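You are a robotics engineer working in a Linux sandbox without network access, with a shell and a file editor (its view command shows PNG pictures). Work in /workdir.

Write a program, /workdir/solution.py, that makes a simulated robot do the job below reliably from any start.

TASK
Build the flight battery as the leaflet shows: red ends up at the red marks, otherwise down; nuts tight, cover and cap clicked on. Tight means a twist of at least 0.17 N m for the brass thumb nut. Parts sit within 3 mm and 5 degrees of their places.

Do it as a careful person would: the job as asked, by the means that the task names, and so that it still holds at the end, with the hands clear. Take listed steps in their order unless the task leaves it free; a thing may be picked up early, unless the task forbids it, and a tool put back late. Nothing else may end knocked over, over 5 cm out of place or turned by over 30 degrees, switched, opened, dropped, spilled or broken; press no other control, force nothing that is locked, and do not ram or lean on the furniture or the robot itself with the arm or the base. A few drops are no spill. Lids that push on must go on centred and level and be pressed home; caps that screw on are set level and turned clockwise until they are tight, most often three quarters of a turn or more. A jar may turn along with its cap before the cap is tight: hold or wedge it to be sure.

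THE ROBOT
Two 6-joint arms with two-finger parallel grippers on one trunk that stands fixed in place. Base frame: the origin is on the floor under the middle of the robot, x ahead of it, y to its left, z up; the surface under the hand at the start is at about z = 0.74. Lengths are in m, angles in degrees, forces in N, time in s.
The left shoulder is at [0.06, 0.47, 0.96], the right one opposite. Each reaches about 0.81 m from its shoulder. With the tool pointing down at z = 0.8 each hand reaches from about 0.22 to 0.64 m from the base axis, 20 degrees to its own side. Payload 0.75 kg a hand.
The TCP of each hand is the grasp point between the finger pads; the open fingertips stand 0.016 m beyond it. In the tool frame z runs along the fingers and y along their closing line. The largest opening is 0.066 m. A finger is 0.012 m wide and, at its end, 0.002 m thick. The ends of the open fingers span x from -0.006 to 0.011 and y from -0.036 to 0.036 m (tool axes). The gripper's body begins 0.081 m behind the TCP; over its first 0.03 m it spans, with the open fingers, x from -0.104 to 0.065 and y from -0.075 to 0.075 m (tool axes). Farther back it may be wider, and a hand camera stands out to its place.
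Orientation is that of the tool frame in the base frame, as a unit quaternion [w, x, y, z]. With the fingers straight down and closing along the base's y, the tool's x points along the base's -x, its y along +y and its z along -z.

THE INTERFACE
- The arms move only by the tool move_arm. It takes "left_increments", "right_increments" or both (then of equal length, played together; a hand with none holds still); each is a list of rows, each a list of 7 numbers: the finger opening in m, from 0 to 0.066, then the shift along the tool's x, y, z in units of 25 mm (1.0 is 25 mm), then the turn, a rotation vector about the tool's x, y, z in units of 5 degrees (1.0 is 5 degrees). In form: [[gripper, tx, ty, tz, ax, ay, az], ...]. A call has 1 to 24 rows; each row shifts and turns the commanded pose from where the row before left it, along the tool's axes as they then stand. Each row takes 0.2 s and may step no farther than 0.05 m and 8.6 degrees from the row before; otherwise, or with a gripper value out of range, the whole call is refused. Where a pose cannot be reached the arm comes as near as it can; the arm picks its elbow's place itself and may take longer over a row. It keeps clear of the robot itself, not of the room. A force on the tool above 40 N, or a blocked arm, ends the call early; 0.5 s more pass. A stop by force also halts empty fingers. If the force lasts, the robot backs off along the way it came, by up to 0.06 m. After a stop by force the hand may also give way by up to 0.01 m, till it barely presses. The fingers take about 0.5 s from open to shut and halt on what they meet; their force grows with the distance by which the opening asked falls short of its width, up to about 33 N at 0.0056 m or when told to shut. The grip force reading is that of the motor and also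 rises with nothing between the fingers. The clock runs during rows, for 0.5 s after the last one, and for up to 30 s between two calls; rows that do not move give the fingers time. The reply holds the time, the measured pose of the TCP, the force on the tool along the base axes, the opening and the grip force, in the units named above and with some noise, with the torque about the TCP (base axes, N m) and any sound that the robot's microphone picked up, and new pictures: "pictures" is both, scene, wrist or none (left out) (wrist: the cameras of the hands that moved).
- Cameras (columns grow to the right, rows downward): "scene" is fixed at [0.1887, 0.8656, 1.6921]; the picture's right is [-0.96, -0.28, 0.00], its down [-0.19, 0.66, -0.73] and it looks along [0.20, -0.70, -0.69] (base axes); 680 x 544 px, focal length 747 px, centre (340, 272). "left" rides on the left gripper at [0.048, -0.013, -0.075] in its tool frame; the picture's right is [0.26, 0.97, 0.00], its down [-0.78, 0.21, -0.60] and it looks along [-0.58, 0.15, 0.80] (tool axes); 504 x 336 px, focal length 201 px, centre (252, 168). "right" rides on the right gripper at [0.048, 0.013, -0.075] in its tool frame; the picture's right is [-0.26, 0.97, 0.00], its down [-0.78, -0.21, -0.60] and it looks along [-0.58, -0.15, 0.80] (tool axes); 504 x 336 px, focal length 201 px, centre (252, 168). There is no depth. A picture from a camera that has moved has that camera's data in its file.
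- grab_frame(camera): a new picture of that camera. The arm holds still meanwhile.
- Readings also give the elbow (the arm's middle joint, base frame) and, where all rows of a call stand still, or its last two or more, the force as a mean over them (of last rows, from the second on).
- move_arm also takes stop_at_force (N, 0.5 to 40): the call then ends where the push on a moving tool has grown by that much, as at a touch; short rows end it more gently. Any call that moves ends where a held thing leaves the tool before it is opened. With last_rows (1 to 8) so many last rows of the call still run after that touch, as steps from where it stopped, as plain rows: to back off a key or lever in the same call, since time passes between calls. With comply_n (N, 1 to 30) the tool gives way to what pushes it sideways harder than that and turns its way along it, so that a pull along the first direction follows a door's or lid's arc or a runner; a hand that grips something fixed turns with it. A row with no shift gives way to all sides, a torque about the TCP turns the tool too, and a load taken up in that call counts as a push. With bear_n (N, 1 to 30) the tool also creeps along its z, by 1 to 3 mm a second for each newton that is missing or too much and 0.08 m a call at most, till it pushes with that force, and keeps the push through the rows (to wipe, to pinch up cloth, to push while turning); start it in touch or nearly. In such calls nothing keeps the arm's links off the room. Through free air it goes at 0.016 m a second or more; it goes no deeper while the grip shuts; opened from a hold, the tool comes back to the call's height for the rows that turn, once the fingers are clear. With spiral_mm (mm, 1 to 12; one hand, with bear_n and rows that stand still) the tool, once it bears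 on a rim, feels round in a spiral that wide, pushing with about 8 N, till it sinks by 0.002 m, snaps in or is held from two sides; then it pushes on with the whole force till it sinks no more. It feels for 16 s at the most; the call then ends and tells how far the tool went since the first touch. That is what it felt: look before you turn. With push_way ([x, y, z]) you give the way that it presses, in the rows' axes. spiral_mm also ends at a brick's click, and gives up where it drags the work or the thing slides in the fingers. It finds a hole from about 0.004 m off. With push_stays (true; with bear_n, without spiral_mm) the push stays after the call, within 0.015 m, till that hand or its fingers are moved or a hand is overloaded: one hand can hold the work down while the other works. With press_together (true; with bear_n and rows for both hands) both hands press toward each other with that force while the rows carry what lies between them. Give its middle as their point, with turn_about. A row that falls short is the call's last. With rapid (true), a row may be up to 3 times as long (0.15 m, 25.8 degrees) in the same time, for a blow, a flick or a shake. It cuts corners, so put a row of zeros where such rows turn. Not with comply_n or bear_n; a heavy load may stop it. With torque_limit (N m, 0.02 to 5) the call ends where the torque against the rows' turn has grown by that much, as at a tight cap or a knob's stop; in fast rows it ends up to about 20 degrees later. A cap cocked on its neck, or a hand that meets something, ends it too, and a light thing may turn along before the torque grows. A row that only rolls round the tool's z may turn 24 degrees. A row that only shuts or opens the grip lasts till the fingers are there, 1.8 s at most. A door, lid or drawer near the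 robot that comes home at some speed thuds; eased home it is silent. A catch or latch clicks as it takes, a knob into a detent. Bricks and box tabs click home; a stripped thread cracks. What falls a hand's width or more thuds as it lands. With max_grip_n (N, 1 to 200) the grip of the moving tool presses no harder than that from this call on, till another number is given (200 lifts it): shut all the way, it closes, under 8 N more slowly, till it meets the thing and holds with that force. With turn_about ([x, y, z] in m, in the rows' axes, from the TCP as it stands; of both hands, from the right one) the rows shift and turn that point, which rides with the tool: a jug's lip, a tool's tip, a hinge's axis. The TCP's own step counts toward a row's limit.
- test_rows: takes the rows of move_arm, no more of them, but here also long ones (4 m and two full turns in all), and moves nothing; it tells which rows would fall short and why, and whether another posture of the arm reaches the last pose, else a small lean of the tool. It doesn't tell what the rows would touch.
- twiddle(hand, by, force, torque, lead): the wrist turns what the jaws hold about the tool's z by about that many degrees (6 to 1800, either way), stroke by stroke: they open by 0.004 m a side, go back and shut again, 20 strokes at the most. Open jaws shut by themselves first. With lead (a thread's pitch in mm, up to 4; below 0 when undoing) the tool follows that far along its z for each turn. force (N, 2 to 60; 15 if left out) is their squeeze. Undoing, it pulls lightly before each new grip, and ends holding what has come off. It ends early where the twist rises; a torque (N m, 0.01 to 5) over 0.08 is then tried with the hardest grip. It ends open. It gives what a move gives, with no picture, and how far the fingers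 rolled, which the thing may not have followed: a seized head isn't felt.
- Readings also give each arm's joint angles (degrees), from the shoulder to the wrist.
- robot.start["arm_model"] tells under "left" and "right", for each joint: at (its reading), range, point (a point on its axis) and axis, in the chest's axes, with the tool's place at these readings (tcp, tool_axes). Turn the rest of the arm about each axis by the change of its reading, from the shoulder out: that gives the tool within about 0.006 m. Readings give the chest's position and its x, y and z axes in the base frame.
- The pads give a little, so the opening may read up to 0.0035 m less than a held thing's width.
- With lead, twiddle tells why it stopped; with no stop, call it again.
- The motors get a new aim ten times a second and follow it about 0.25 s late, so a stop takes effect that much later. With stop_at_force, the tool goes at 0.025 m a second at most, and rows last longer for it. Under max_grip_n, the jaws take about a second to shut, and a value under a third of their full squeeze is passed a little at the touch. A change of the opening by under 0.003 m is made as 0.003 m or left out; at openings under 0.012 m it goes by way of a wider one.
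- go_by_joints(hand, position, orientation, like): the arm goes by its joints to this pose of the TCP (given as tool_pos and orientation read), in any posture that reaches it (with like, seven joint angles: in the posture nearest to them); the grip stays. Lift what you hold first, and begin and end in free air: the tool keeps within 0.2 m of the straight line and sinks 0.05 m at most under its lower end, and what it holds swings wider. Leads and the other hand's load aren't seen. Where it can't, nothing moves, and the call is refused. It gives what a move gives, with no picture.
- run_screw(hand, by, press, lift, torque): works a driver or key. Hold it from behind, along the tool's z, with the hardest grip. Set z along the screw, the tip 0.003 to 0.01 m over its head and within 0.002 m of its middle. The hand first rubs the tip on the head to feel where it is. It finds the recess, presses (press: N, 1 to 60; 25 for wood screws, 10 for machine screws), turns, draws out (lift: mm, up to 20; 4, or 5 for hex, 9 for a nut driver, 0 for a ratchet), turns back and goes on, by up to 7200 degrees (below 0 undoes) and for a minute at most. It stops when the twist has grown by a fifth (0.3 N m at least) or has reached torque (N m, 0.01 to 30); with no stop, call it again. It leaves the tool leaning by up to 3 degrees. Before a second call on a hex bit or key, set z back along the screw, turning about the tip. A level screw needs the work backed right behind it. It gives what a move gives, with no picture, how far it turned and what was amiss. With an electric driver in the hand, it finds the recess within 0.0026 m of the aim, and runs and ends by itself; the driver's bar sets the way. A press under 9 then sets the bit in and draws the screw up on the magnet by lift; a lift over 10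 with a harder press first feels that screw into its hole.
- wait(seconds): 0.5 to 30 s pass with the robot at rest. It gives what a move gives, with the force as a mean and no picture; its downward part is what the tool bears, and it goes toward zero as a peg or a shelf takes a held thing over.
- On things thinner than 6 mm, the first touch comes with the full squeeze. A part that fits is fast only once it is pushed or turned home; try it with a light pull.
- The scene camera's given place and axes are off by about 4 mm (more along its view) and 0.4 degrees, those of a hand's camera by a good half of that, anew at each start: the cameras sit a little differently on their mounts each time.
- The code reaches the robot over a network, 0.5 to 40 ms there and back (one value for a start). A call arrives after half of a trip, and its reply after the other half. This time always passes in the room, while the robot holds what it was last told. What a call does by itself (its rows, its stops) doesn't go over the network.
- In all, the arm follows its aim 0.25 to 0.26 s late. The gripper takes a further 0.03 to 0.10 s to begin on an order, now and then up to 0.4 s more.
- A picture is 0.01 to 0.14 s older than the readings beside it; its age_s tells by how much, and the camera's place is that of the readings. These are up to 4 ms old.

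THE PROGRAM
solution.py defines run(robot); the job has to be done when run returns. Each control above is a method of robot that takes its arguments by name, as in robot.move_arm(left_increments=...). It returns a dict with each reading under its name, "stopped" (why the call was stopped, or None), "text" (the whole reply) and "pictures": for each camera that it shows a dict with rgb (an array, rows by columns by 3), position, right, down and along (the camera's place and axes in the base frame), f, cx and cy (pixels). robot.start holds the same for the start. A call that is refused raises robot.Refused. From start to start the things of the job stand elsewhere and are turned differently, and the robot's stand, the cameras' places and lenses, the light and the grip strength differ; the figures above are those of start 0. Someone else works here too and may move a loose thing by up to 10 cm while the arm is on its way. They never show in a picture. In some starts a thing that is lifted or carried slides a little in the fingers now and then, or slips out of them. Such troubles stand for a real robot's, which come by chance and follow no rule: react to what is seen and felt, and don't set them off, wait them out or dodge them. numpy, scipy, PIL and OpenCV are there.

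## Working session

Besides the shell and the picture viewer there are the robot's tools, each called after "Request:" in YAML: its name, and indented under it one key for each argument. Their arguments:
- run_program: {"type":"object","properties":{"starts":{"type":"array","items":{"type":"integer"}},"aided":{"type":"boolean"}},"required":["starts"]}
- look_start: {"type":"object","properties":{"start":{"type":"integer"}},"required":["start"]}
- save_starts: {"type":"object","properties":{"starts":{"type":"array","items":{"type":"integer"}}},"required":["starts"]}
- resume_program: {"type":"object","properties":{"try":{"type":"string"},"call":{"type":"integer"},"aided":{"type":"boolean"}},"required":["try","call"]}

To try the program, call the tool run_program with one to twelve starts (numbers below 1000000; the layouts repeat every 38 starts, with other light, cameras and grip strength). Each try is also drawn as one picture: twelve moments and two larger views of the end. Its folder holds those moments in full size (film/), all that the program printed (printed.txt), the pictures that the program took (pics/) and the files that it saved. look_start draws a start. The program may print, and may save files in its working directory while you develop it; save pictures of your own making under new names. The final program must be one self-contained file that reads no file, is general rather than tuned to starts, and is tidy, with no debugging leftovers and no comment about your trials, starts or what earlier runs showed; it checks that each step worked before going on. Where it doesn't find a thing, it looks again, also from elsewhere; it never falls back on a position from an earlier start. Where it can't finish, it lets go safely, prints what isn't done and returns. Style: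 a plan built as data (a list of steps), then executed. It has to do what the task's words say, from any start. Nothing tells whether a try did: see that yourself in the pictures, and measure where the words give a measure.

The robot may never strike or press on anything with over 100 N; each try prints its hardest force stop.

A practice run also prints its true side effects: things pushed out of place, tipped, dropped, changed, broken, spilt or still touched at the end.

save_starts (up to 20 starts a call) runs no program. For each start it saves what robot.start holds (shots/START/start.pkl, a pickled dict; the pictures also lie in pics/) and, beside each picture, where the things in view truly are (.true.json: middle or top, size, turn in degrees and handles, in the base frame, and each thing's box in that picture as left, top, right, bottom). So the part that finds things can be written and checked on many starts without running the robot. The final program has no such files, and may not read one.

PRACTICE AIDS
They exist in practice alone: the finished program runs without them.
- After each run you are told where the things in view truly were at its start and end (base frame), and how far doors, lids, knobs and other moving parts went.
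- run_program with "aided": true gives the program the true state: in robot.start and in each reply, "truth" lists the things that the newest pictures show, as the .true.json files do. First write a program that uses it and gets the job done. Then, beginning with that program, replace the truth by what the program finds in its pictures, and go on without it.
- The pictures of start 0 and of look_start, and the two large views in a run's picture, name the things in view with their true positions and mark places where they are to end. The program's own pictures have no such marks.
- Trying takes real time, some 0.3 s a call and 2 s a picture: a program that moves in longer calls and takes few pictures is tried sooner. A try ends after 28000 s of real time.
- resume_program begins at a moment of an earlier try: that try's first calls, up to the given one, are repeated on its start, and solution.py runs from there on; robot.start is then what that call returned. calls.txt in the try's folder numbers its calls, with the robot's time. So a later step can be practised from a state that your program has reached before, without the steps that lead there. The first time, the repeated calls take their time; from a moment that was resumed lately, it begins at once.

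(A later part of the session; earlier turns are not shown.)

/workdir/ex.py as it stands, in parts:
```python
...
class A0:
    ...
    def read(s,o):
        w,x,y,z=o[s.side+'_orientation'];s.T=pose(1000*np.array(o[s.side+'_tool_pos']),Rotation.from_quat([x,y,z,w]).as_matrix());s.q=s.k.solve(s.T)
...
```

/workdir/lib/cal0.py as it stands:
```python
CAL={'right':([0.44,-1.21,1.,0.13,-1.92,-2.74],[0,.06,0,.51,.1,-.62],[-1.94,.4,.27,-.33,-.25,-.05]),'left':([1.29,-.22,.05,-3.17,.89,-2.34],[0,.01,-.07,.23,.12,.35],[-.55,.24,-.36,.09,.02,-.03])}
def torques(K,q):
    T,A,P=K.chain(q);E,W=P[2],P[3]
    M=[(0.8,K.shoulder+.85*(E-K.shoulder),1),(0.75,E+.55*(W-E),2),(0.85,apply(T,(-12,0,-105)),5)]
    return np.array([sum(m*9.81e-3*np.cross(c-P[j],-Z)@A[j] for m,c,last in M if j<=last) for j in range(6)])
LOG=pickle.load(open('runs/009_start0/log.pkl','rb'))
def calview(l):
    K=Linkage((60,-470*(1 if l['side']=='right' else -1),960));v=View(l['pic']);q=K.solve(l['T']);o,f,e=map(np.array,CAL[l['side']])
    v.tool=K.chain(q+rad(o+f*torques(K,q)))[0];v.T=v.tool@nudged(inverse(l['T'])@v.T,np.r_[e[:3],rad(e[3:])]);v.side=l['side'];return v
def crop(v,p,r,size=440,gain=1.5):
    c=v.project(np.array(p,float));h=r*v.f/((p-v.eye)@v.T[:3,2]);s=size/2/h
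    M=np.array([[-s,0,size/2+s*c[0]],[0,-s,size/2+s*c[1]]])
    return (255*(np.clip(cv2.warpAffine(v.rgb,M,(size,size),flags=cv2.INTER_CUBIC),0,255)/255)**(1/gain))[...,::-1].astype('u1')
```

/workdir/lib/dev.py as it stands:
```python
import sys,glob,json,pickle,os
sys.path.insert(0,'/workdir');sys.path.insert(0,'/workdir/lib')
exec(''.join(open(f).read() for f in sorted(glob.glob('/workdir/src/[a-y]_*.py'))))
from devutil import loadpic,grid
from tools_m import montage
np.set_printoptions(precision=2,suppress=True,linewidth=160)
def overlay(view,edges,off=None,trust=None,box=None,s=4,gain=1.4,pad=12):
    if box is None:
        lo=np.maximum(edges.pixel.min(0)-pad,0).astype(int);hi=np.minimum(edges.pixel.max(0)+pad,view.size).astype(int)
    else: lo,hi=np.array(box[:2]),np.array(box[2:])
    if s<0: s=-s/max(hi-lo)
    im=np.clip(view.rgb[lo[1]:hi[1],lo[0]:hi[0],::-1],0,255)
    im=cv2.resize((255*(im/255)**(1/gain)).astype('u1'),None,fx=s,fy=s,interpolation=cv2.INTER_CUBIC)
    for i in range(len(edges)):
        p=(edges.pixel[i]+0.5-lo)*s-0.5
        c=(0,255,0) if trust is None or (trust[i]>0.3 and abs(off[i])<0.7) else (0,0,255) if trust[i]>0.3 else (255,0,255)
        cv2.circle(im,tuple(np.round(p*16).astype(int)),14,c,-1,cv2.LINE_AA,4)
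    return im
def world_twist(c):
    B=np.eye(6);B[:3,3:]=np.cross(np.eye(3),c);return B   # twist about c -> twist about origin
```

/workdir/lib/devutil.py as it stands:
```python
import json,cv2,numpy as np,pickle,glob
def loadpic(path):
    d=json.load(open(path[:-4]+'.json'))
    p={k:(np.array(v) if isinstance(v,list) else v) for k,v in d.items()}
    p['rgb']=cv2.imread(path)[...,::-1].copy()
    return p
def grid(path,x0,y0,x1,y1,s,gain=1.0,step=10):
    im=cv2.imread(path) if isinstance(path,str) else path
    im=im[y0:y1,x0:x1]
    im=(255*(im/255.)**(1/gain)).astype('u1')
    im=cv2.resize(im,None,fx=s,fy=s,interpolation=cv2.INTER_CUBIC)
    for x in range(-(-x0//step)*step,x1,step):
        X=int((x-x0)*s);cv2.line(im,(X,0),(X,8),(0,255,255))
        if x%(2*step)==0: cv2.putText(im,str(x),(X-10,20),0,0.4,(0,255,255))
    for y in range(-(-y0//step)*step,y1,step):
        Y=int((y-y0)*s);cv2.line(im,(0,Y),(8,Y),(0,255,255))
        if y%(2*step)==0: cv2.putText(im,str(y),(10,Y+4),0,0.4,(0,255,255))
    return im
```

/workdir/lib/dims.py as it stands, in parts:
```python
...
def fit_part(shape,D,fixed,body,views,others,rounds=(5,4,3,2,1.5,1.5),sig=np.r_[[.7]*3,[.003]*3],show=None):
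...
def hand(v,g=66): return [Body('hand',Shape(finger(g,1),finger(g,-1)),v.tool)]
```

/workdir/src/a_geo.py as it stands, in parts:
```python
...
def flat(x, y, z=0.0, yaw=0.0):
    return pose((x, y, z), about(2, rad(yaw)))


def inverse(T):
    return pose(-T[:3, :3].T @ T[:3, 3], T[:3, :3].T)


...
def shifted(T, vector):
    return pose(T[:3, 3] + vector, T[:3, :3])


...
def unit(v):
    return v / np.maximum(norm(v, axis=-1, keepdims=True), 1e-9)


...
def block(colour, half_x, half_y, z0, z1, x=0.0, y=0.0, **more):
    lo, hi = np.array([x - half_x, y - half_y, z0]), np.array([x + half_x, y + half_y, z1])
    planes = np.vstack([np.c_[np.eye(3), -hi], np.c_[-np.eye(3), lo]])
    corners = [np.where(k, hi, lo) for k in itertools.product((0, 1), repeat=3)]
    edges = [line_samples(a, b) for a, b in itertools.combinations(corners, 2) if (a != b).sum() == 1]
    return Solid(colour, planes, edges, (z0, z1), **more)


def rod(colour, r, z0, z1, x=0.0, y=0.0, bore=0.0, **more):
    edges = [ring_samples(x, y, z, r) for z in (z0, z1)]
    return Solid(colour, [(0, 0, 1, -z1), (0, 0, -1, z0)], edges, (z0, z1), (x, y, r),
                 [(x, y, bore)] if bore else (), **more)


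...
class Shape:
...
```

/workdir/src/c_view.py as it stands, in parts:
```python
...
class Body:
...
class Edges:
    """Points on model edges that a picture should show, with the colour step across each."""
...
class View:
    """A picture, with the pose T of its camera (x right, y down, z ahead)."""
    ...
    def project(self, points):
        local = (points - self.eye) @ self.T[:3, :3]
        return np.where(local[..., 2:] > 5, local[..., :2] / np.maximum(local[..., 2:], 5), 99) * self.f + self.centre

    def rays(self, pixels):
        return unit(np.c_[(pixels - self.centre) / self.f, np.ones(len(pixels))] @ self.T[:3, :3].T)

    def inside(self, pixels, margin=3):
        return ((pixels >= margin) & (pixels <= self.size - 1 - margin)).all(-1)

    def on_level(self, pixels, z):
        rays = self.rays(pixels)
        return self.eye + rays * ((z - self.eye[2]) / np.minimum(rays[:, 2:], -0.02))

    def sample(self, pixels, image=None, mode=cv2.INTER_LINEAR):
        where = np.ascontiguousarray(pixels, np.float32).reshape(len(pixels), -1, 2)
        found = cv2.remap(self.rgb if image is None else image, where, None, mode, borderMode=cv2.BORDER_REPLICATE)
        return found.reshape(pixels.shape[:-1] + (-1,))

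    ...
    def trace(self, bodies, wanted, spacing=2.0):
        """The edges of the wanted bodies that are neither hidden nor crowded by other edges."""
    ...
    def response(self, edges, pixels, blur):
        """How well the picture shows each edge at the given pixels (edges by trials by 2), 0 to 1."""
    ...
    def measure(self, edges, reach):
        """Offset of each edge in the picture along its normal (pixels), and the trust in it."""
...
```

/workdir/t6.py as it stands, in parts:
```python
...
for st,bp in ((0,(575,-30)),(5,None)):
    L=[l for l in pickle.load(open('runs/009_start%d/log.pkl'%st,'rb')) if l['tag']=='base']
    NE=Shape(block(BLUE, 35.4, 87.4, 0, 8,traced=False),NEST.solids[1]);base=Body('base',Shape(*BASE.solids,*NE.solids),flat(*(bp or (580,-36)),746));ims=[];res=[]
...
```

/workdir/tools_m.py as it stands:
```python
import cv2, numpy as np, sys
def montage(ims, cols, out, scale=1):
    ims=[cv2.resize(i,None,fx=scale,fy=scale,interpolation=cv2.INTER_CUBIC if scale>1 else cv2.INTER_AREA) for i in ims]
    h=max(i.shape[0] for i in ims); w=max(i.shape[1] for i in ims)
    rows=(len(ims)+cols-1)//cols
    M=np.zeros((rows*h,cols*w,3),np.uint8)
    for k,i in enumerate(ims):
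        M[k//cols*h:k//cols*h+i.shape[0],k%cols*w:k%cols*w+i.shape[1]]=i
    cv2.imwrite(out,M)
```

View /workdir/v/m.png

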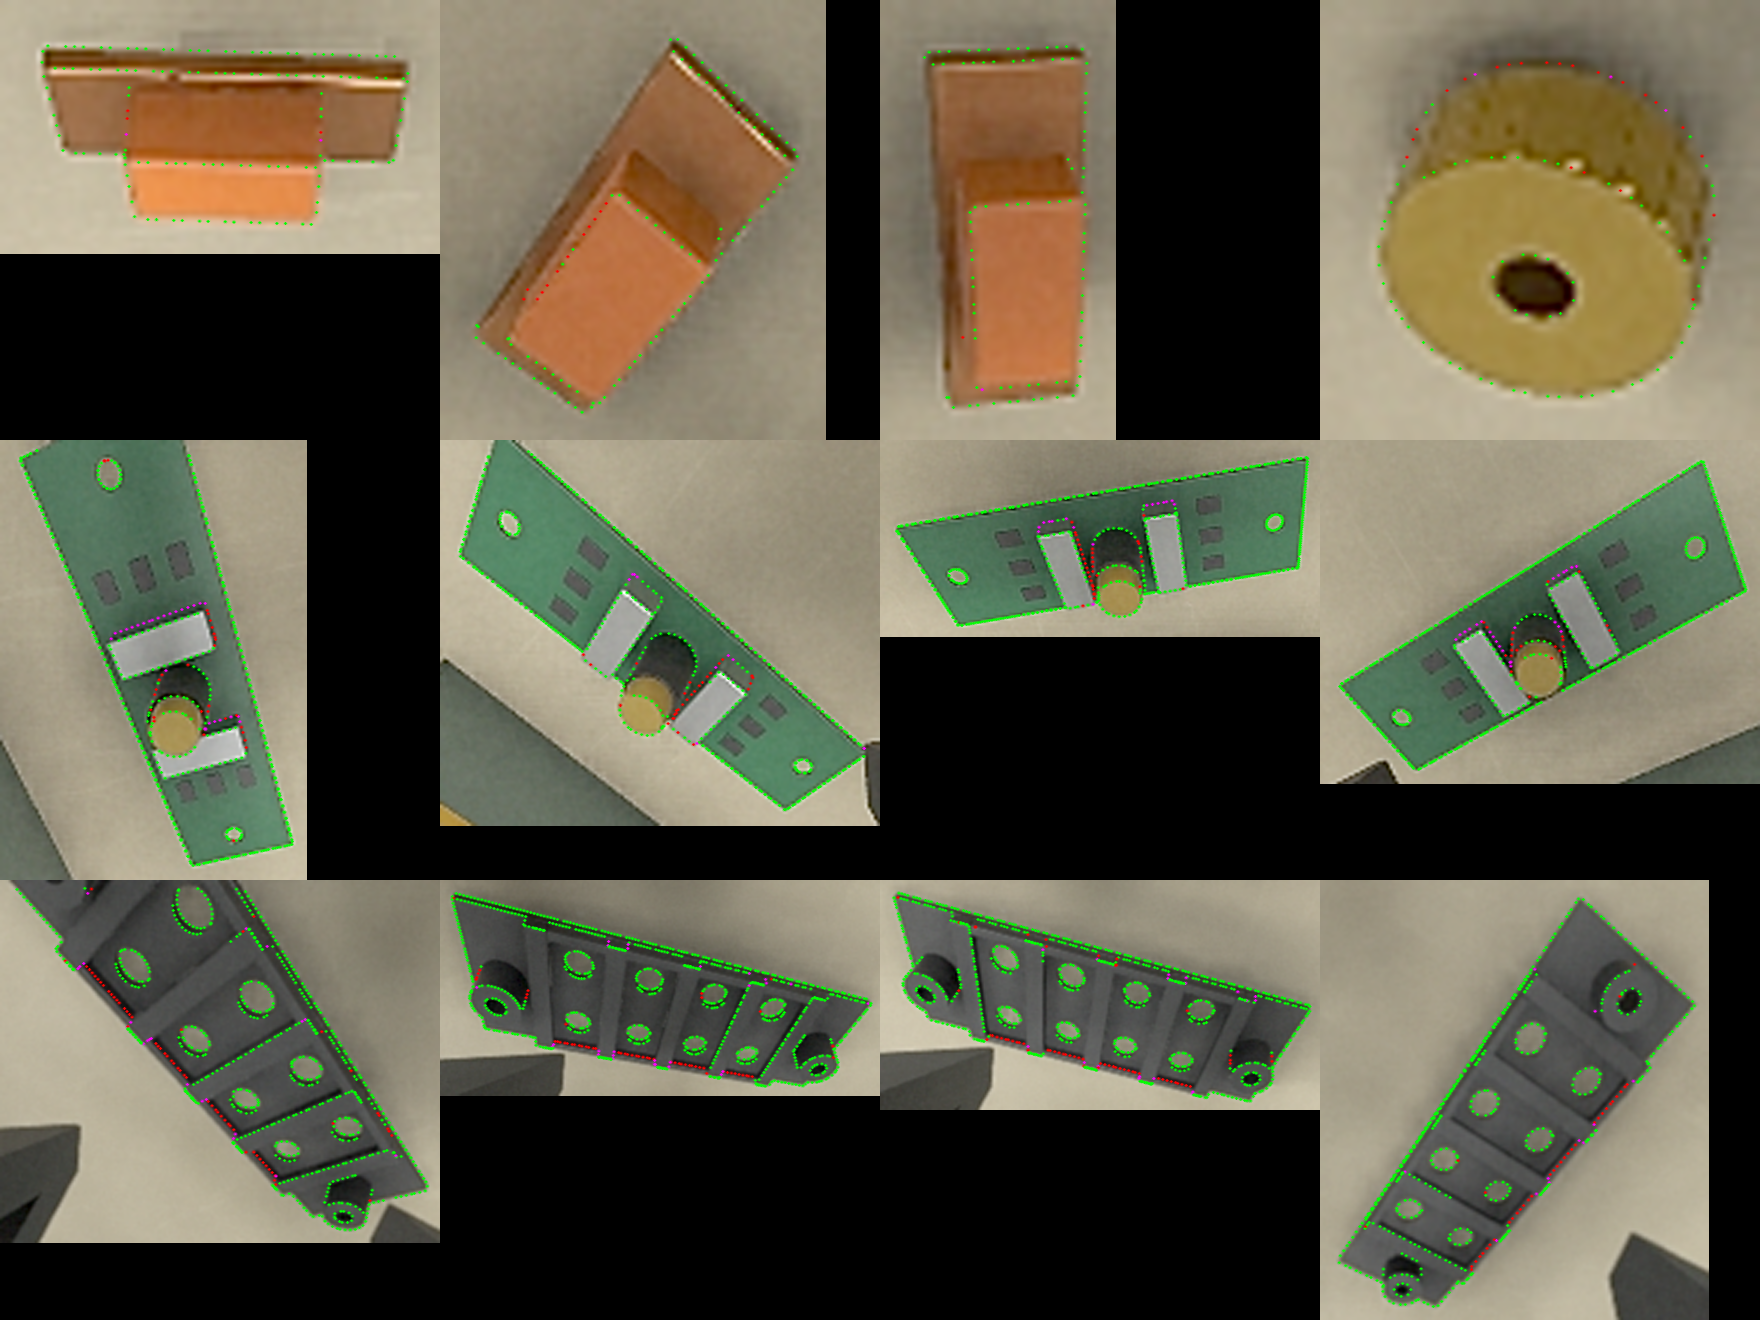

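```bash
cd /workdir && cat > t10.py <<'EOF'
exec(open('lib/dev.py').read());exec(open('lib/cal0.py').read());exec(open('lib/dims.py').read())
ims=[]
def V(tag): return [calview(l) for l in LOG if l['tag']==tag]
for tag,p,r,sel in (('cover',(650,-240,785),100,(0,2,3,5)),('rack',(520,225,775),120,(0,2,4,6))):
    L=V(tag);ims+=[crop(L[i],p,r) for i in sel]
L=V('rack')
for i,p in ((0,(470,285,790)),(2,(508,192,790)),(4,(527,146,790)),(6,(489,239,790))): ims.append(crop(L[i],p,45))
montage(ims,4,'v/m.png',1)
EOF
python t10.py
```

```text
(no output)
```

View /workdir/v/m.png

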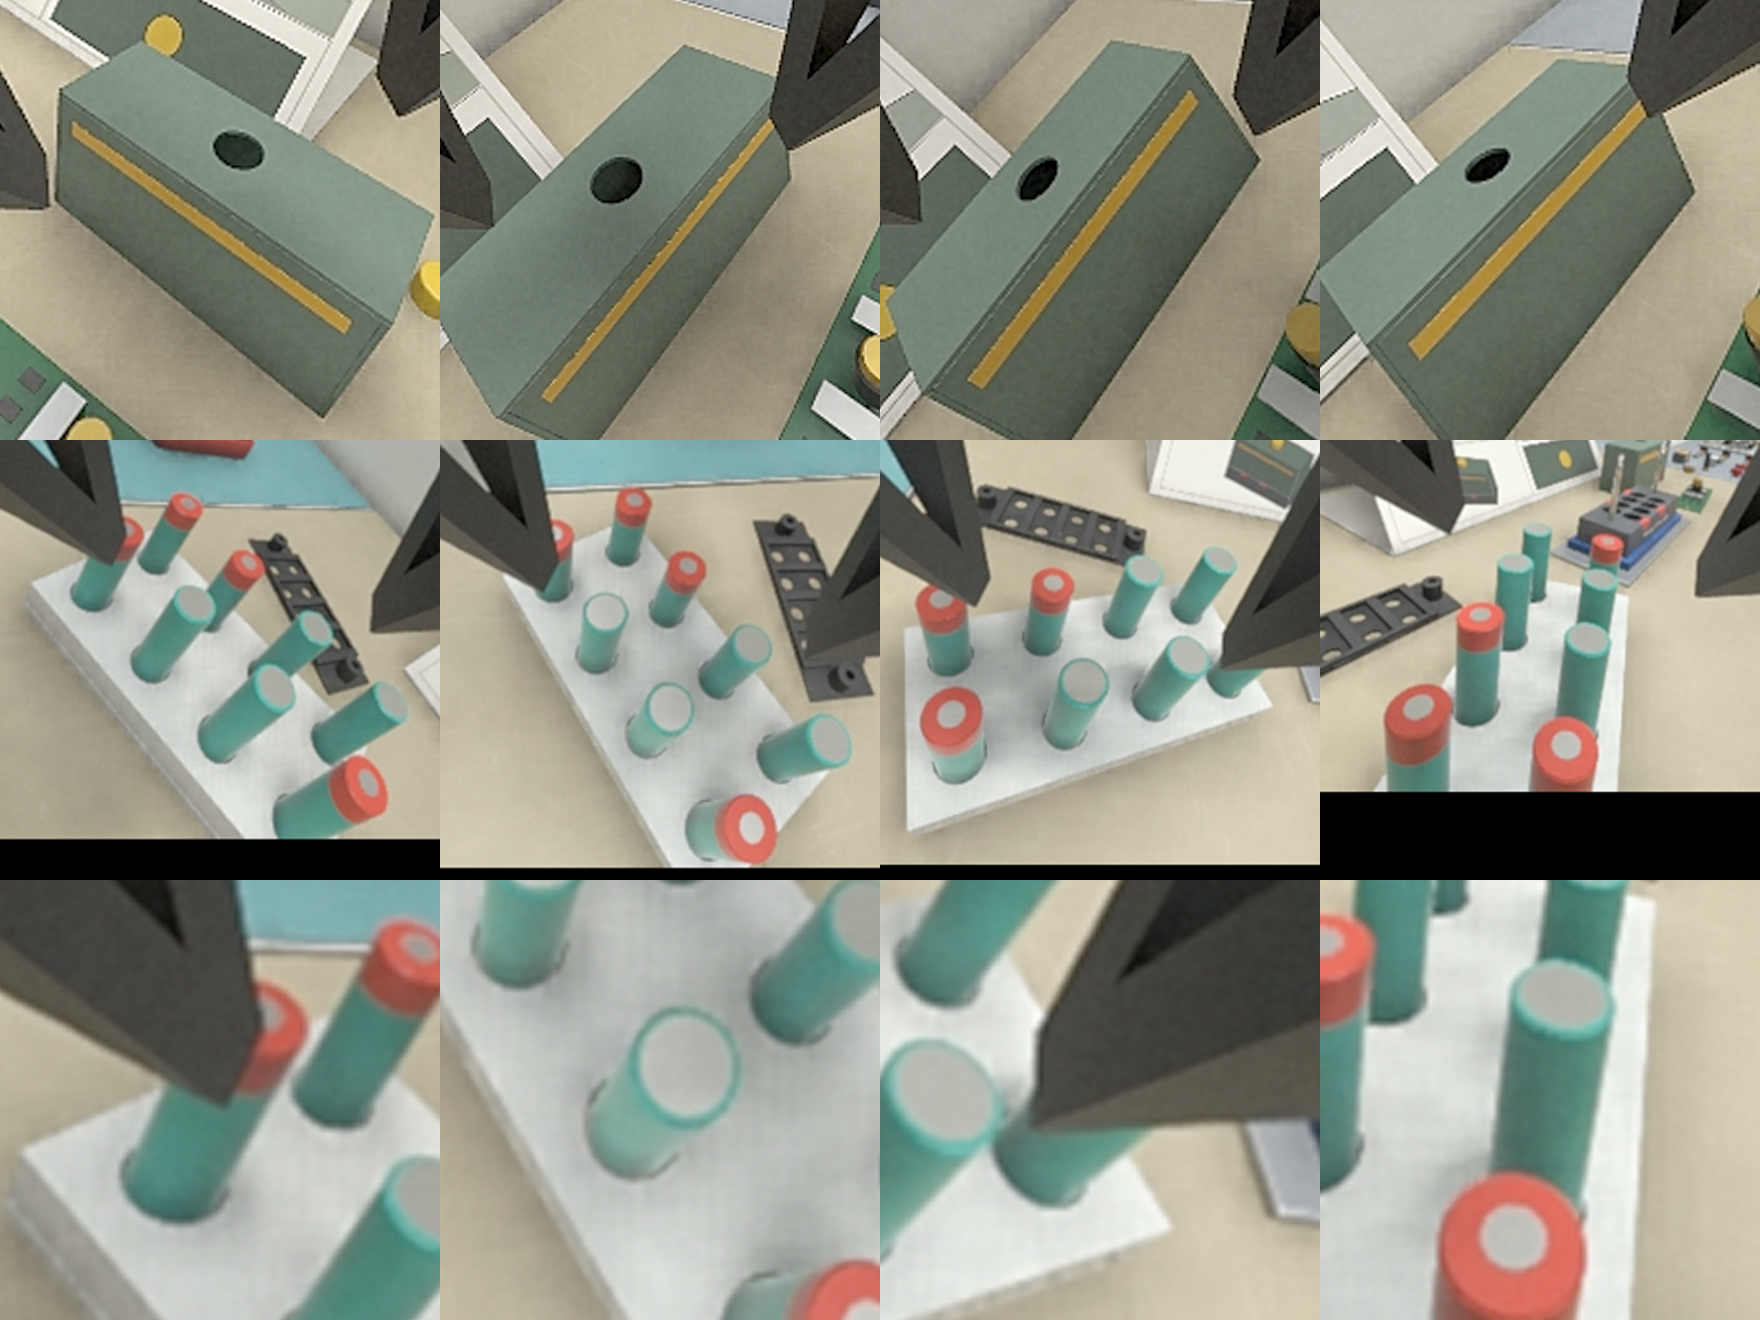

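```bash
cd /workdir && cat > t10.py <<'EOF'
exec(open('lib/dev.py').read());exec(open('lib/cal0.py').read());exec(open('lib/dims.py').read())
ims=[];R=(6,5,4,3,2.5,2,1.5,1.5)
def V(tag): return [calview(l) for l in LOG if l['tag']==tag]
def cover(d): return Shape(block(OLIVE,d.x,d.y,0,d.h,holes=[(0,0,d.r)]),block((170,125,25),.2,d.sy,d.s0,d.s1,-d.x-.1))
vs=V('cover');b=Body('cover',cover(type('o',(),dict(x=29,y=81,h=79,r=10,sy=70,s0=62,s1=69))),flat(650,-240,741.5,0))
best=[]
for v in vs[:3]:
  for yaw in range(-6,7,2):
    b.T=flat(650,-240,741.5,yaw);e=v.trace([b]+hand(v),[b],4);g=np.array([(x,y,0) for x in range(-30,31,2) for y in range(-30,31,2)])
    sc=v.response(e,v.project(e.point[:,None]+g),2).mean(0);best.append((sc.max(),yaw,g[sc.argmax()]))
s,yaw,g=max(best,key=lambda t:t[0]);print(s,yaw,g);b.T=flat(650+g[0],-240+g[1],741.5,yaw)
ims+=fit_part(cover,dict(x=29,y=81,h=79,r=10,sy=70,s0=62,s1=69),['y'],b,vs,hand,R)[:4]
PAT=[(-25,75,1),(25,75,1),(-25,25,0),(25,25,1),(-25,-25,0),(25,-25,0),(-25,-75,1),(25,-75,0)]
def rack(d):
    S=[block(WHITE,d.x,d.y,0,d.h)]
    for x,y,up in PAT:
        x*=d.p/50;y*=d.p/50
        S+=[rod(TEAL,d.r,6,d.band,x,y),rod(RED,d.rr,d.band,d.rtop,x,y),rod(STEEL,d.br,60,d.btop,x,y)] if up else [rod(TEAL,d.r,6,d.top,x,y),rod(STEEL,d.dr,60,d.dtop,x,y)]
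    return Shape(*S)
ims+=fit_part(rack,dict(x=50,y=100,h=22,p=50,r=10.5,rr=10.5,band=63,rtop=75,br=5,btop=76,top=75.8,dr=9,dtop=76),['p','dtop'],Body('rack',None,flat(520.5,226,741.5,22)),V('rack'),hand,R)[:7:2]
montage(ims,4,'v/m.png',1)
EOF
python t10.py
```

```text
0.7742611544424673 2 [8 6 0]
cover x=29.01(0.0) h=78.96(0.1) r=11.50(0.1) sy=70.11(0.1) s0=57.96(0.1) s1=66.46(0.1) mad 0.186 [ 660.22 -234.24  740.18] 1.4
rack x=47.05(0.0) y=96.96(0.1) h=21.41(0.1) r=10.16(0.0) rr=10.30(0.0) band=63.06(0.1) rtop=74.27(0.1) br=4.44(0.0) btop=75.25(0.1) top=74.95(0.2) dr=9.31(0.1) mad 0.164 [520.45 225.36 741.93] 22.6
```

View /workdir/v/m.png

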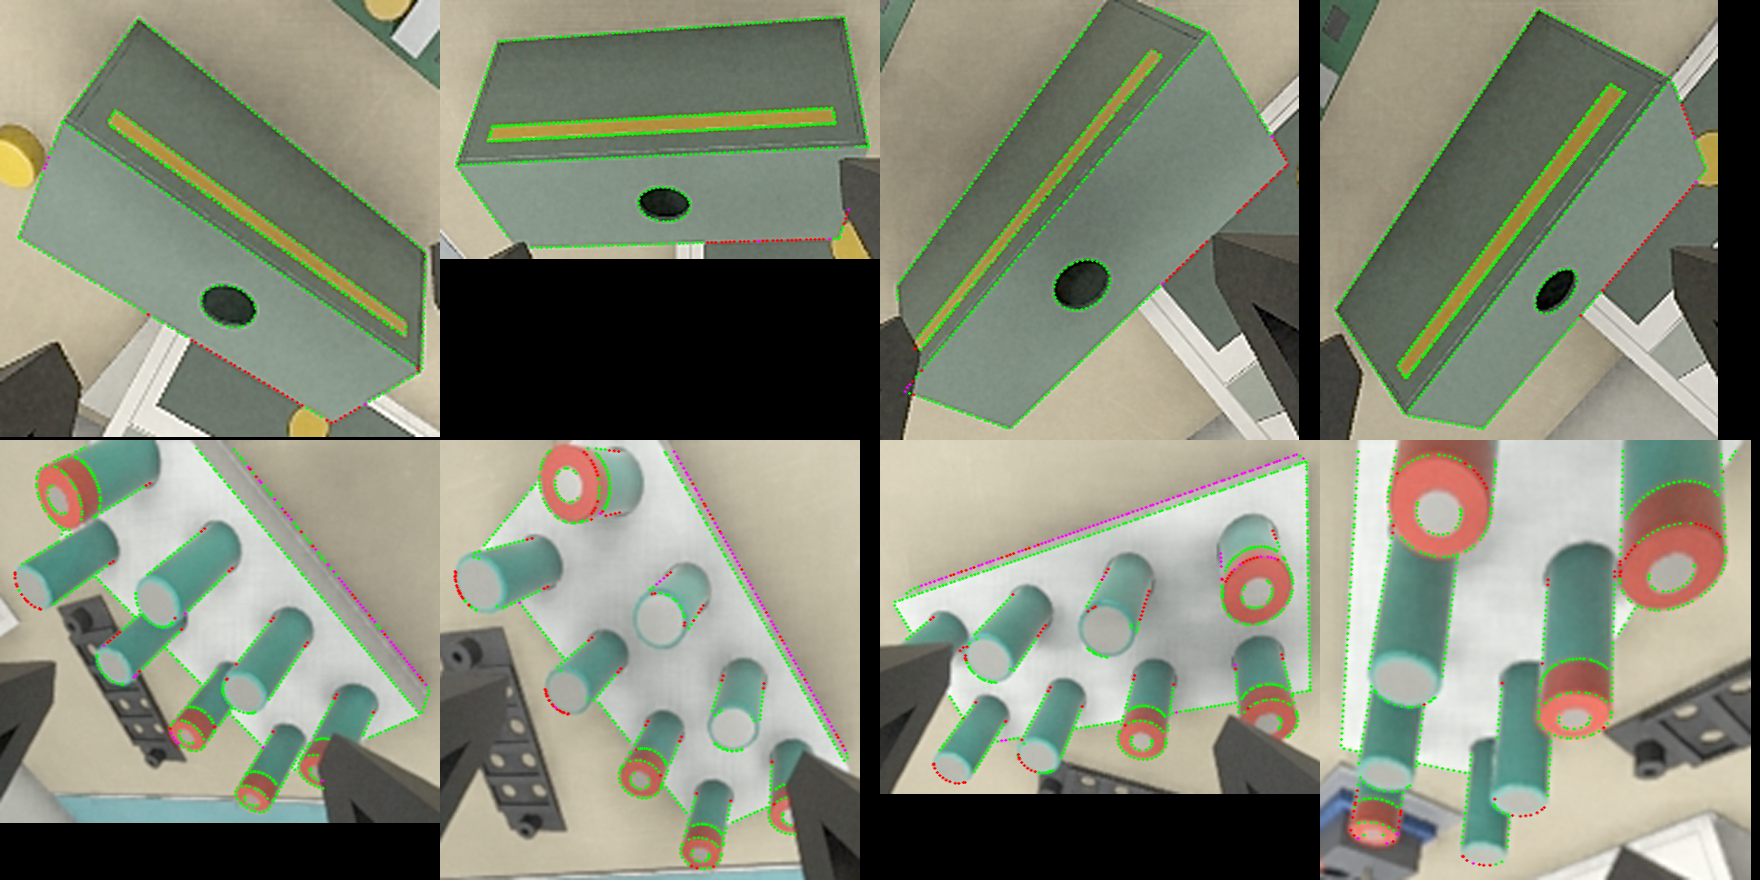

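```bash
cd /workdir && cat > t11.py <<'EOF'
exec(open('lib/dev.py').read());exec(open('lib/cal0.py').read());exec(open('lib/dims.py').read())
from scipy.optimize import least_squares
C5={'right':([0]*6,[0]*6,[2.41,-.12,-1.54,.06,-.27,.03]),'left':([0]*6,[0]*6,[1.57,1.01,-1.6,.31,-.17,-.03])}
items=[]
for st in (0,5):
    if st: CAL.update(C5)
    for l in pickle.load(open('runs/009_start%d/log.pkl'%st,'rb')):
        if l['tag']=='finger':
            v=calview(l);v.T=inverse(v.tool)@v.T;items.append((v,1000*l['o'][l['side']+'_grip_width'],(st>0)*2+(l['side']=='left')))
print([(round(g,1),k) for v,g,k in items]);print([items[i][0].eye for i in (0,4,8,12)])
# A tip +x, B tip -x, C low -x, O outer tip, P ridge 1, Q ridge 2
P0=np.array([(10,0.1,16),(0.7,-.3,15),(-15.1,3.8,-25.6),(9.6,1.5,16),(13,8,0),(17.2,16.2,-20),(19,4.7,-32)],float)
LINES=[(0,1),(1,2),(3,4),(4,5),(0,3),(0,6)]
def edges(P,g,v):
    out=[]
    for s in (1,-1):
        Q=(P+(0,g/2,0))*(1,s,1);mid=v.project(np.array([10,s*(g/2+8),-20.]))
        for k,(a,b) in enumerate(LINES[:4]):
            t=np.linspace(.15,.85,(5,24,12,12)[k])[:,None];pt=Q[a]+t*(Q[b]-Q[a]);px=v.project(pt);n=unit(v.project(Q[b])-v.project(Q[a]))[::-1]*(1,-1)
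            n=n*np.sign(n@(px.mean(0)-mid));out.append(np.c_[pt,px,np.tile(n,(len(t),1)),np.full(len(t),k)])
    o=np.vstack(out);return Edges(point=o[:,:3],pixel=o[:,3:5],normal=o[:,5:7],line=o[:,7],step=np.tile([120.,110,90],(len(o),1)))
x=np.zeros(18+12);T0=[v.T.copy() for v,g,k in items]
def setx(x):
    for (v,g,k),T in zip(items,T0): v.T=shifted(T,x[18+3*k:21+3*k])
    P=P0.copy();P[:6]+=x[:18].reshape(6,3);return P
for reach in (6,4,3,2):
    P=setx(x);M=[]
    for v,g,k in items:
        e=edges(P,g,v);off,tr=v.measure(e,reach);tr*=v.inside(e.pixel)&(v.sample(e.pixel+e.normal*(off[:,None]+2.5)).mean(1)>75);M.append((e.pixel+e.normal*off[:,None],tr,e,off))
    def f(x):
        P=setx(x);r=[]
        for (v,g,k),(m,tr,*_) in zip(items,M):
            e=edges(P,g,v);r.append(((m-e.pixel)*e.normal).sum(1)*tr)
        return np.r_[np.concatenate(r),x[:18]*.3,x[18:]*2]
    s=least_squares(f,x,loss='cauchy',f_scale=reach/4);x=s.x
print(setx(x),x[18:].reshape(4,3));r=s.fun[:-30];print('mad',1.48*np.median(abs(r[r!=0])))
montage([overlay(items[i][0],M[i][2],M[i][3],M[i][1],box=(90,80,420,240),s=2.7,gain=2) for i in (0,2,4,6,9,13)],2,'v/m.png')
EOF
python t11.py
```

```text
[(66.0, 0), (40.0, 0), (20.1, 0), (9.9, 0), (66.0, 1), (40.0, 1), (20.1, 1), (9.9, 1), (66.0, 2), (40.0, 2), (20.0, 2), (9.9, 2), (66.0, 3), (40.0, 3), (20.0, 3), (9.9, 3)]
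[array([ 45.07,  11.8 , -74.41]), array([ 48.13, -12.17, -75.47]), array([ 50.1 ,  13.33, -76.33]), array([ 48.57, -11.77, -77.07])]
[[ 10.     0.1   16.16]
 [ -1.86  -0.02  16.39]
 [-16.64   4.1  -25.26]
 [  7.94   2.09  16.05]
 [ 11.26   8.87   0.17]
 [ 15.3   17.66 -19.8 ]
 [ 19.     4.7  -32.  ]] [[-0.07  1.27 -0.46]
 [-0.98  0.32  0.09]
 [ 0.25 -0.55 -0.74]
 [ 0.55 -0.08  0.07]]
mad 0.32524653389164676
```

View /workdir/v/m.png

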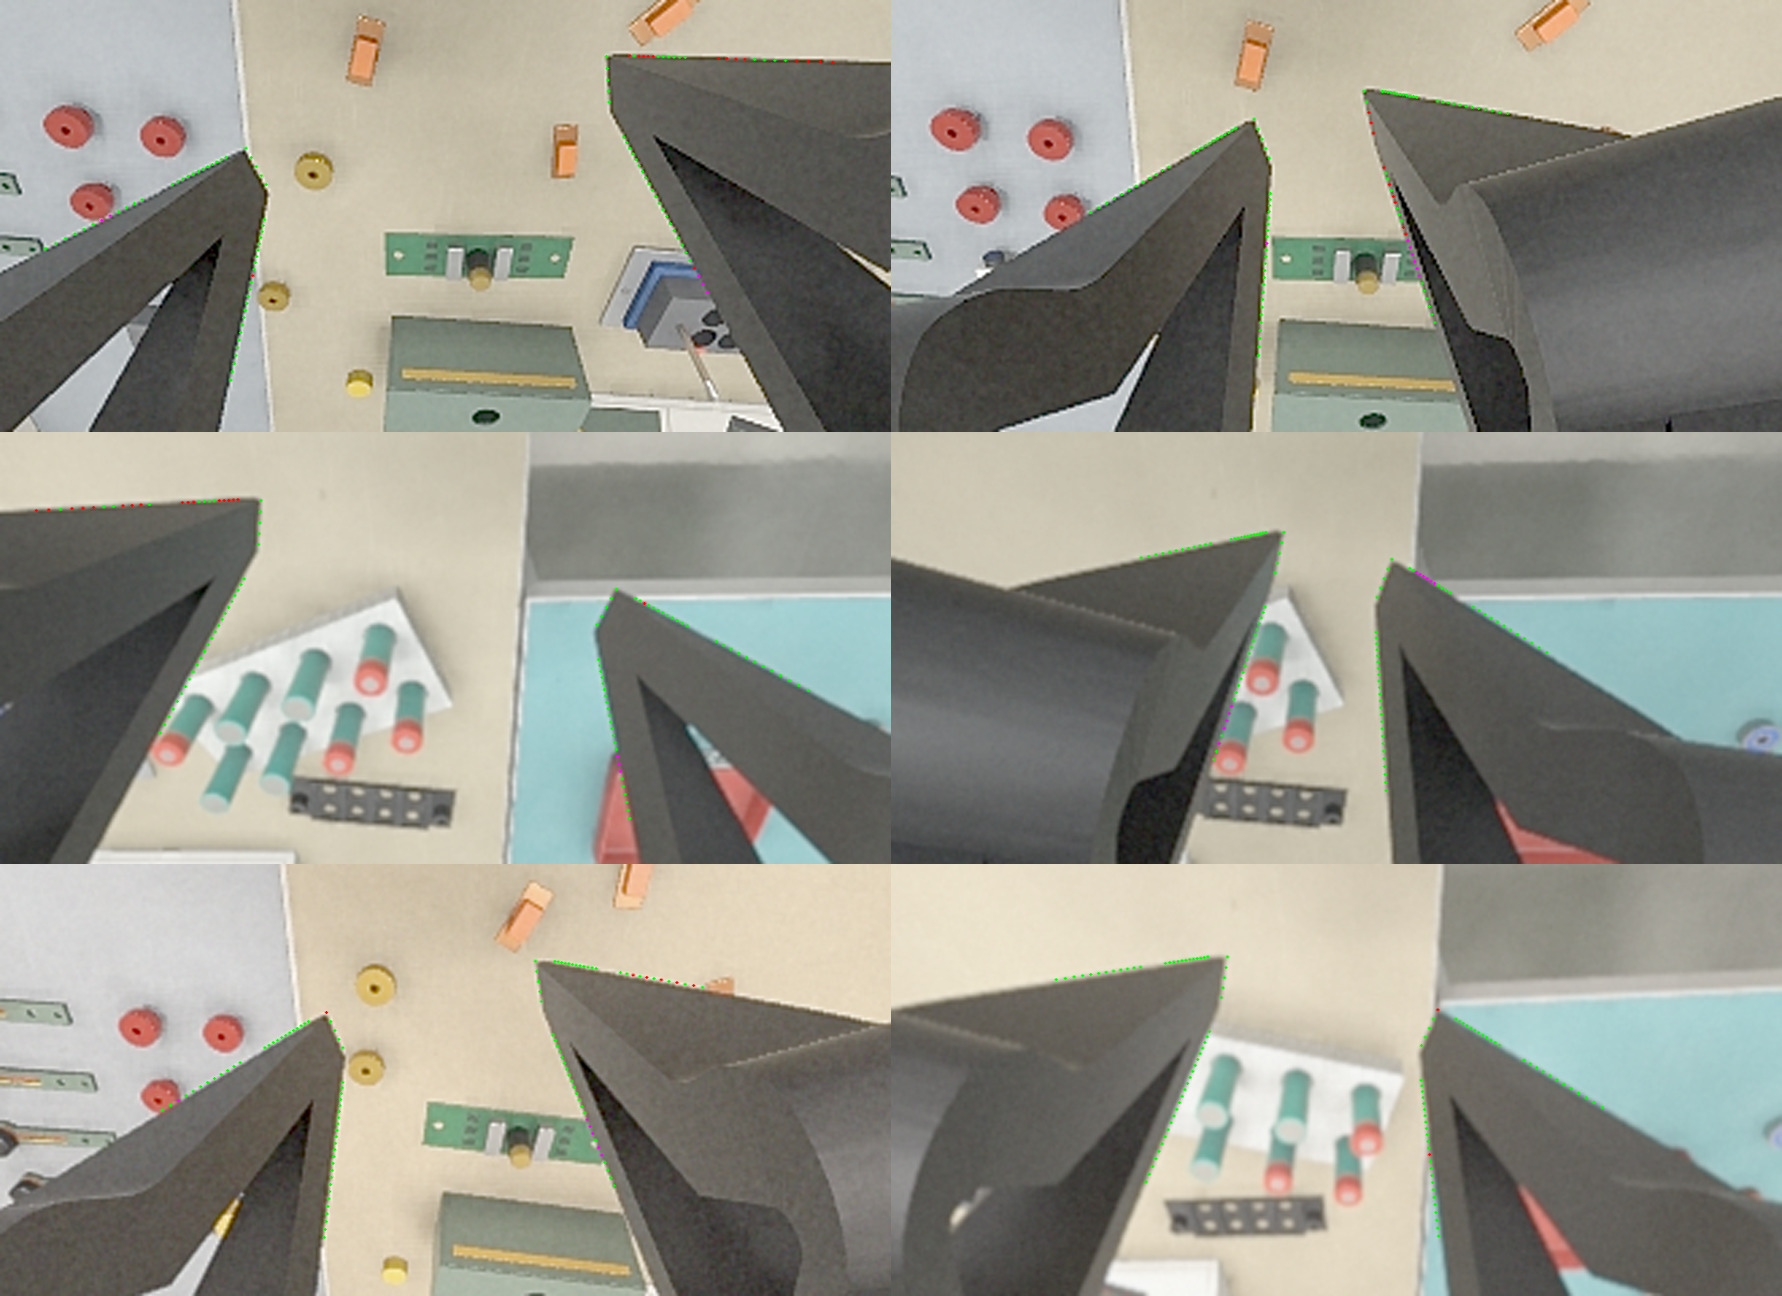

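```bash
cd /workdir && cat > t12.py <<'EOF'
exec(open('lib/dev.py').read())
ims=[]
for st in (0,7,8,4,10,6):
    v=View(loadpic('shots/%d/pics/000_scene.png'%st))
    xs,ys=np.meshgrid(np.arange(1000,200,-2.),np.arange(600,-600,-2.),indexing='ij')
    im=v.sample(v.project(np.stack([xs,ys,0*xs+740],-1)))[...,::-1].astype('u1').copy()
    for x in range(300,1000,100): cv2.line(im,(0,(1000-x)//2),(600,(1000-x)//2),(0,255,255));cv2.putText(im,str(x),(0,(1000-x)//2),0,.4,(0,0,255))
    for y in range(-500,600,100): cv2.line(im,((600-y)//2,0),((600-y)//2,400),(0,255,255));cv2.putText(im,str(y),((600-y)//2,395),0,.4,(0,0,255))
    ims.append(im)
ims+=[cv2.resize(grid('shots/%d/pics/000_scene.png'%s,0,0,680,544,1,1,20),None,fx=.88,fy=.88) for s in (0,4,7)]
montage(ims,3,'v/m.png')
EOF
python t12.py
```

```text
(no output)
```

View /workdir/v/m.png

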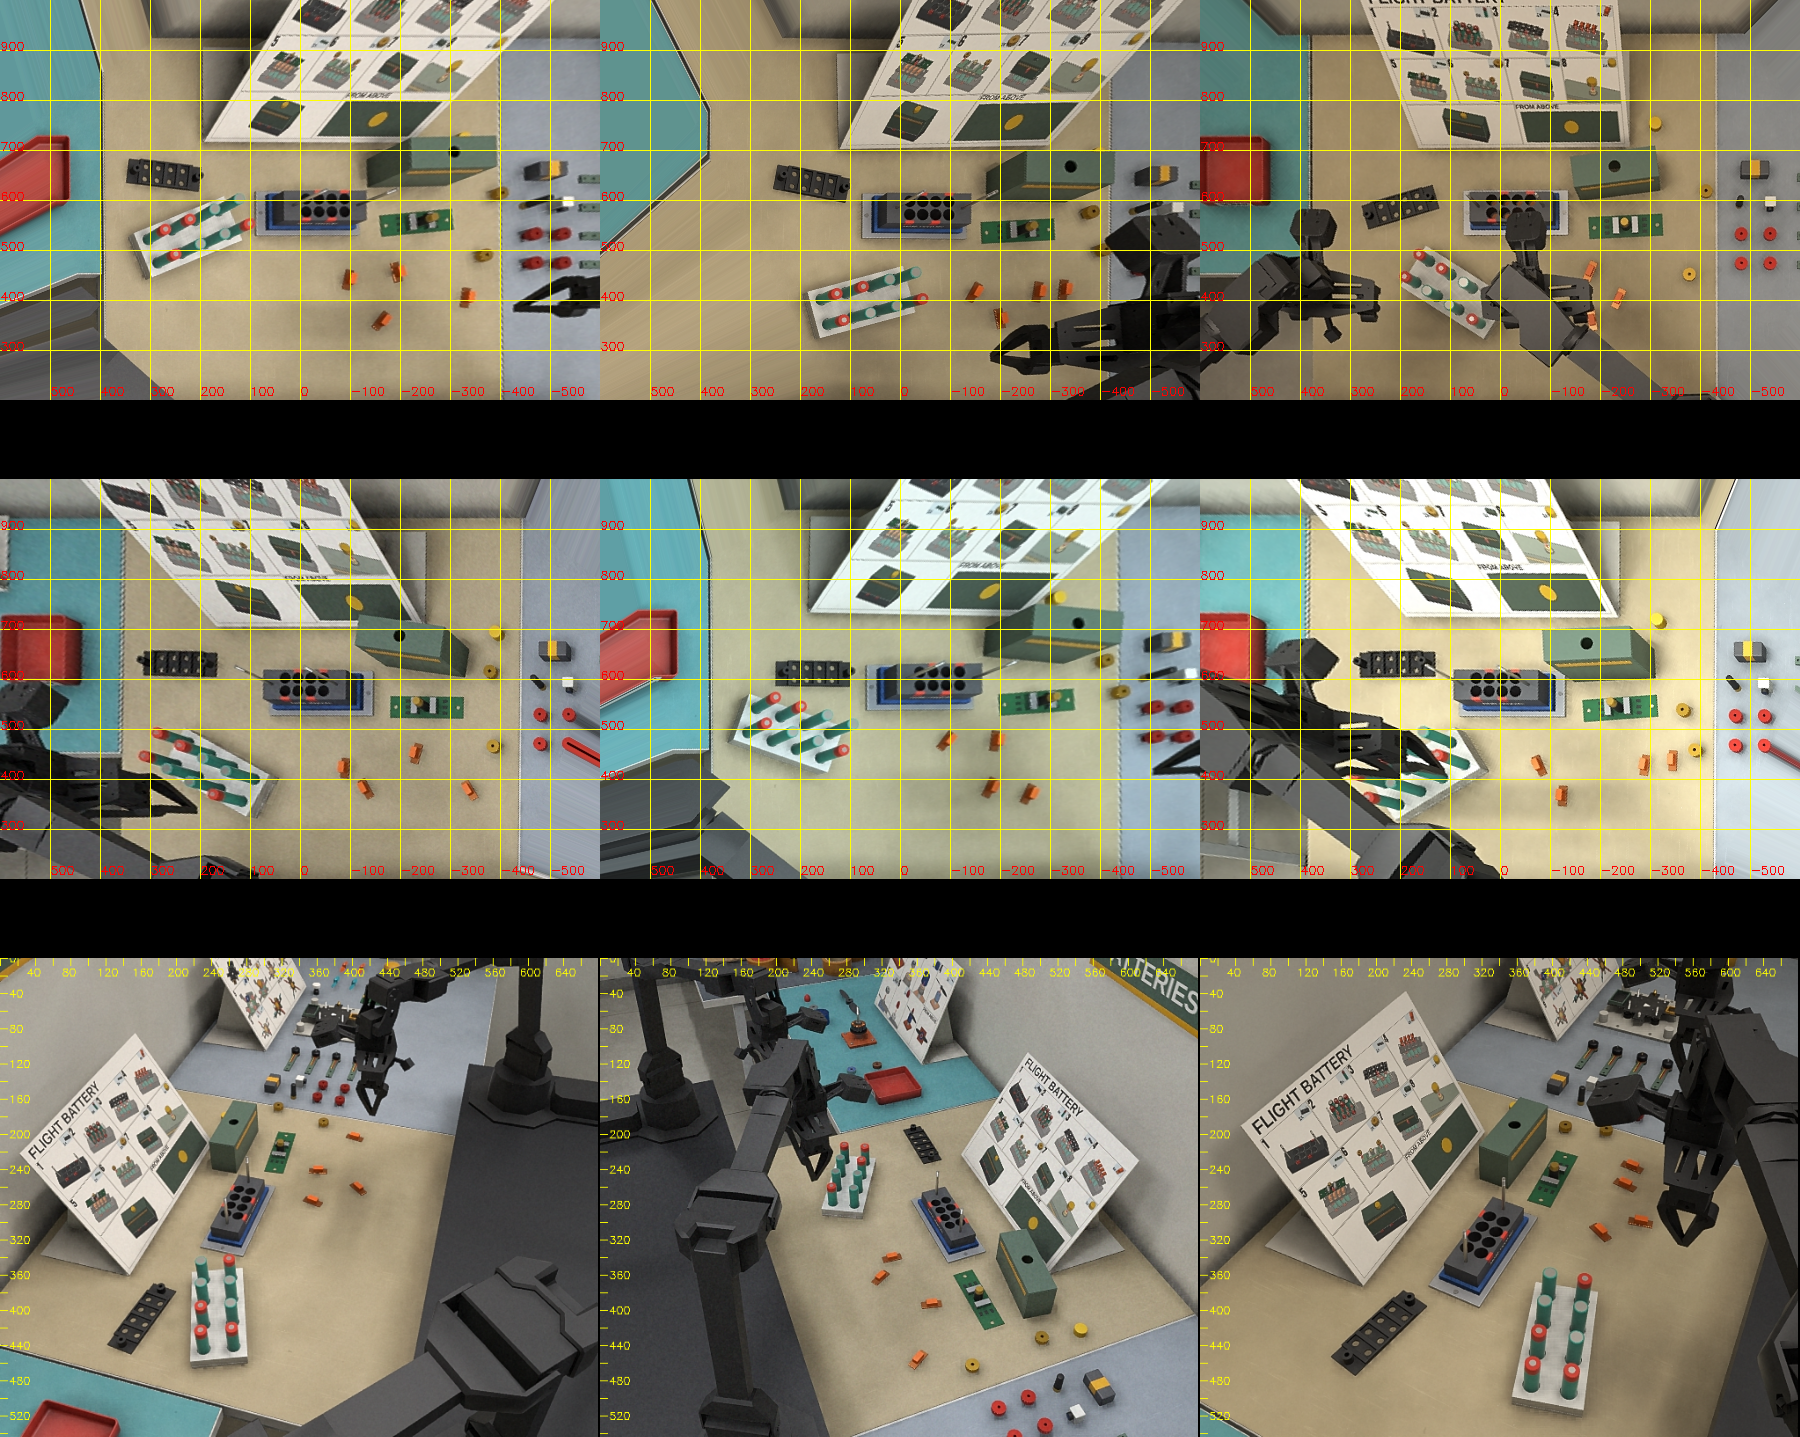

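```bash
cd /workdir && cat > t12.py <<'EOF'
exec(open('lib/dev.py').read());exec(open('lib/cal0.py').read());exec(open('lib/dims.py').read())
for st,b,t in ((0,(150,360),(22,222)),(7,(187,372),(47,191)),(4,(411,229),(484,107))):
    v=View(loadpic('shots/%d/pics/000_scene.png'%st));p=v.on_level(np.array([b],float),740)[0];r=v.rays(np.array([t],float))[0];print(p,v.eye+r*(p[1]-v.eye[1])/r[1])
l0=[l for l in LOG if l['side']=='right'][0];M=inverse(l0['T'])@View(l0['pic']).T
vs=[]
for n in ('025','027','029','024'):
    pic=loadpic('runs/005_start0/pics/%s_right.png'%n);vs.append(calview(dict(side='right',pic=pic,T=View(pic).T@inverse(M))))
vs+=[calview(l) for l in LOG if l['tag'] in('cover','nut','finger') and l['side']=='right' and l['g']>.06]
p=vs[1].on_level(np.array([[245.,91]]),747)[0];print(p)
def cap(d): return Shape(rod(YELLOW,d.r,0,d.h))
b=Body('cap',cap(type('o',(),dict(r=10.5,h=14))),flat(p[0],p[1],740));cv=Body('cover',Shape(block(OLIVE,29,81,0,79)),flat(660.2,-234.2,740,1.4))
vs=[v for v in vs if len(v.trace([b,cv]+hand(v),[b]))>15];print(len(vs))
ims=fit_part(cap,dict(r=10.5,h=14),[],b,vs,lambda v:[cv]+hand(v),(4,3,2,1.5))
montage(ims[:8],8,'v/m.png',.5)
EOF
python t12.py
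```

```text
[712.23 191.82 740.  ] [867.53 191.82 998.26]
[700.9  120.66 740.  ] [856.31 120.66 996.01]
[699.46 147.75 740.  ] [ 839.16  147.75 1011.63]
[ 725.61 -337.13  747.  ]
9
cap r=12.31(0.1) h=14.26(0.2) mad 0.198 [ 723.39 -338.28  742.01] 0.0
```

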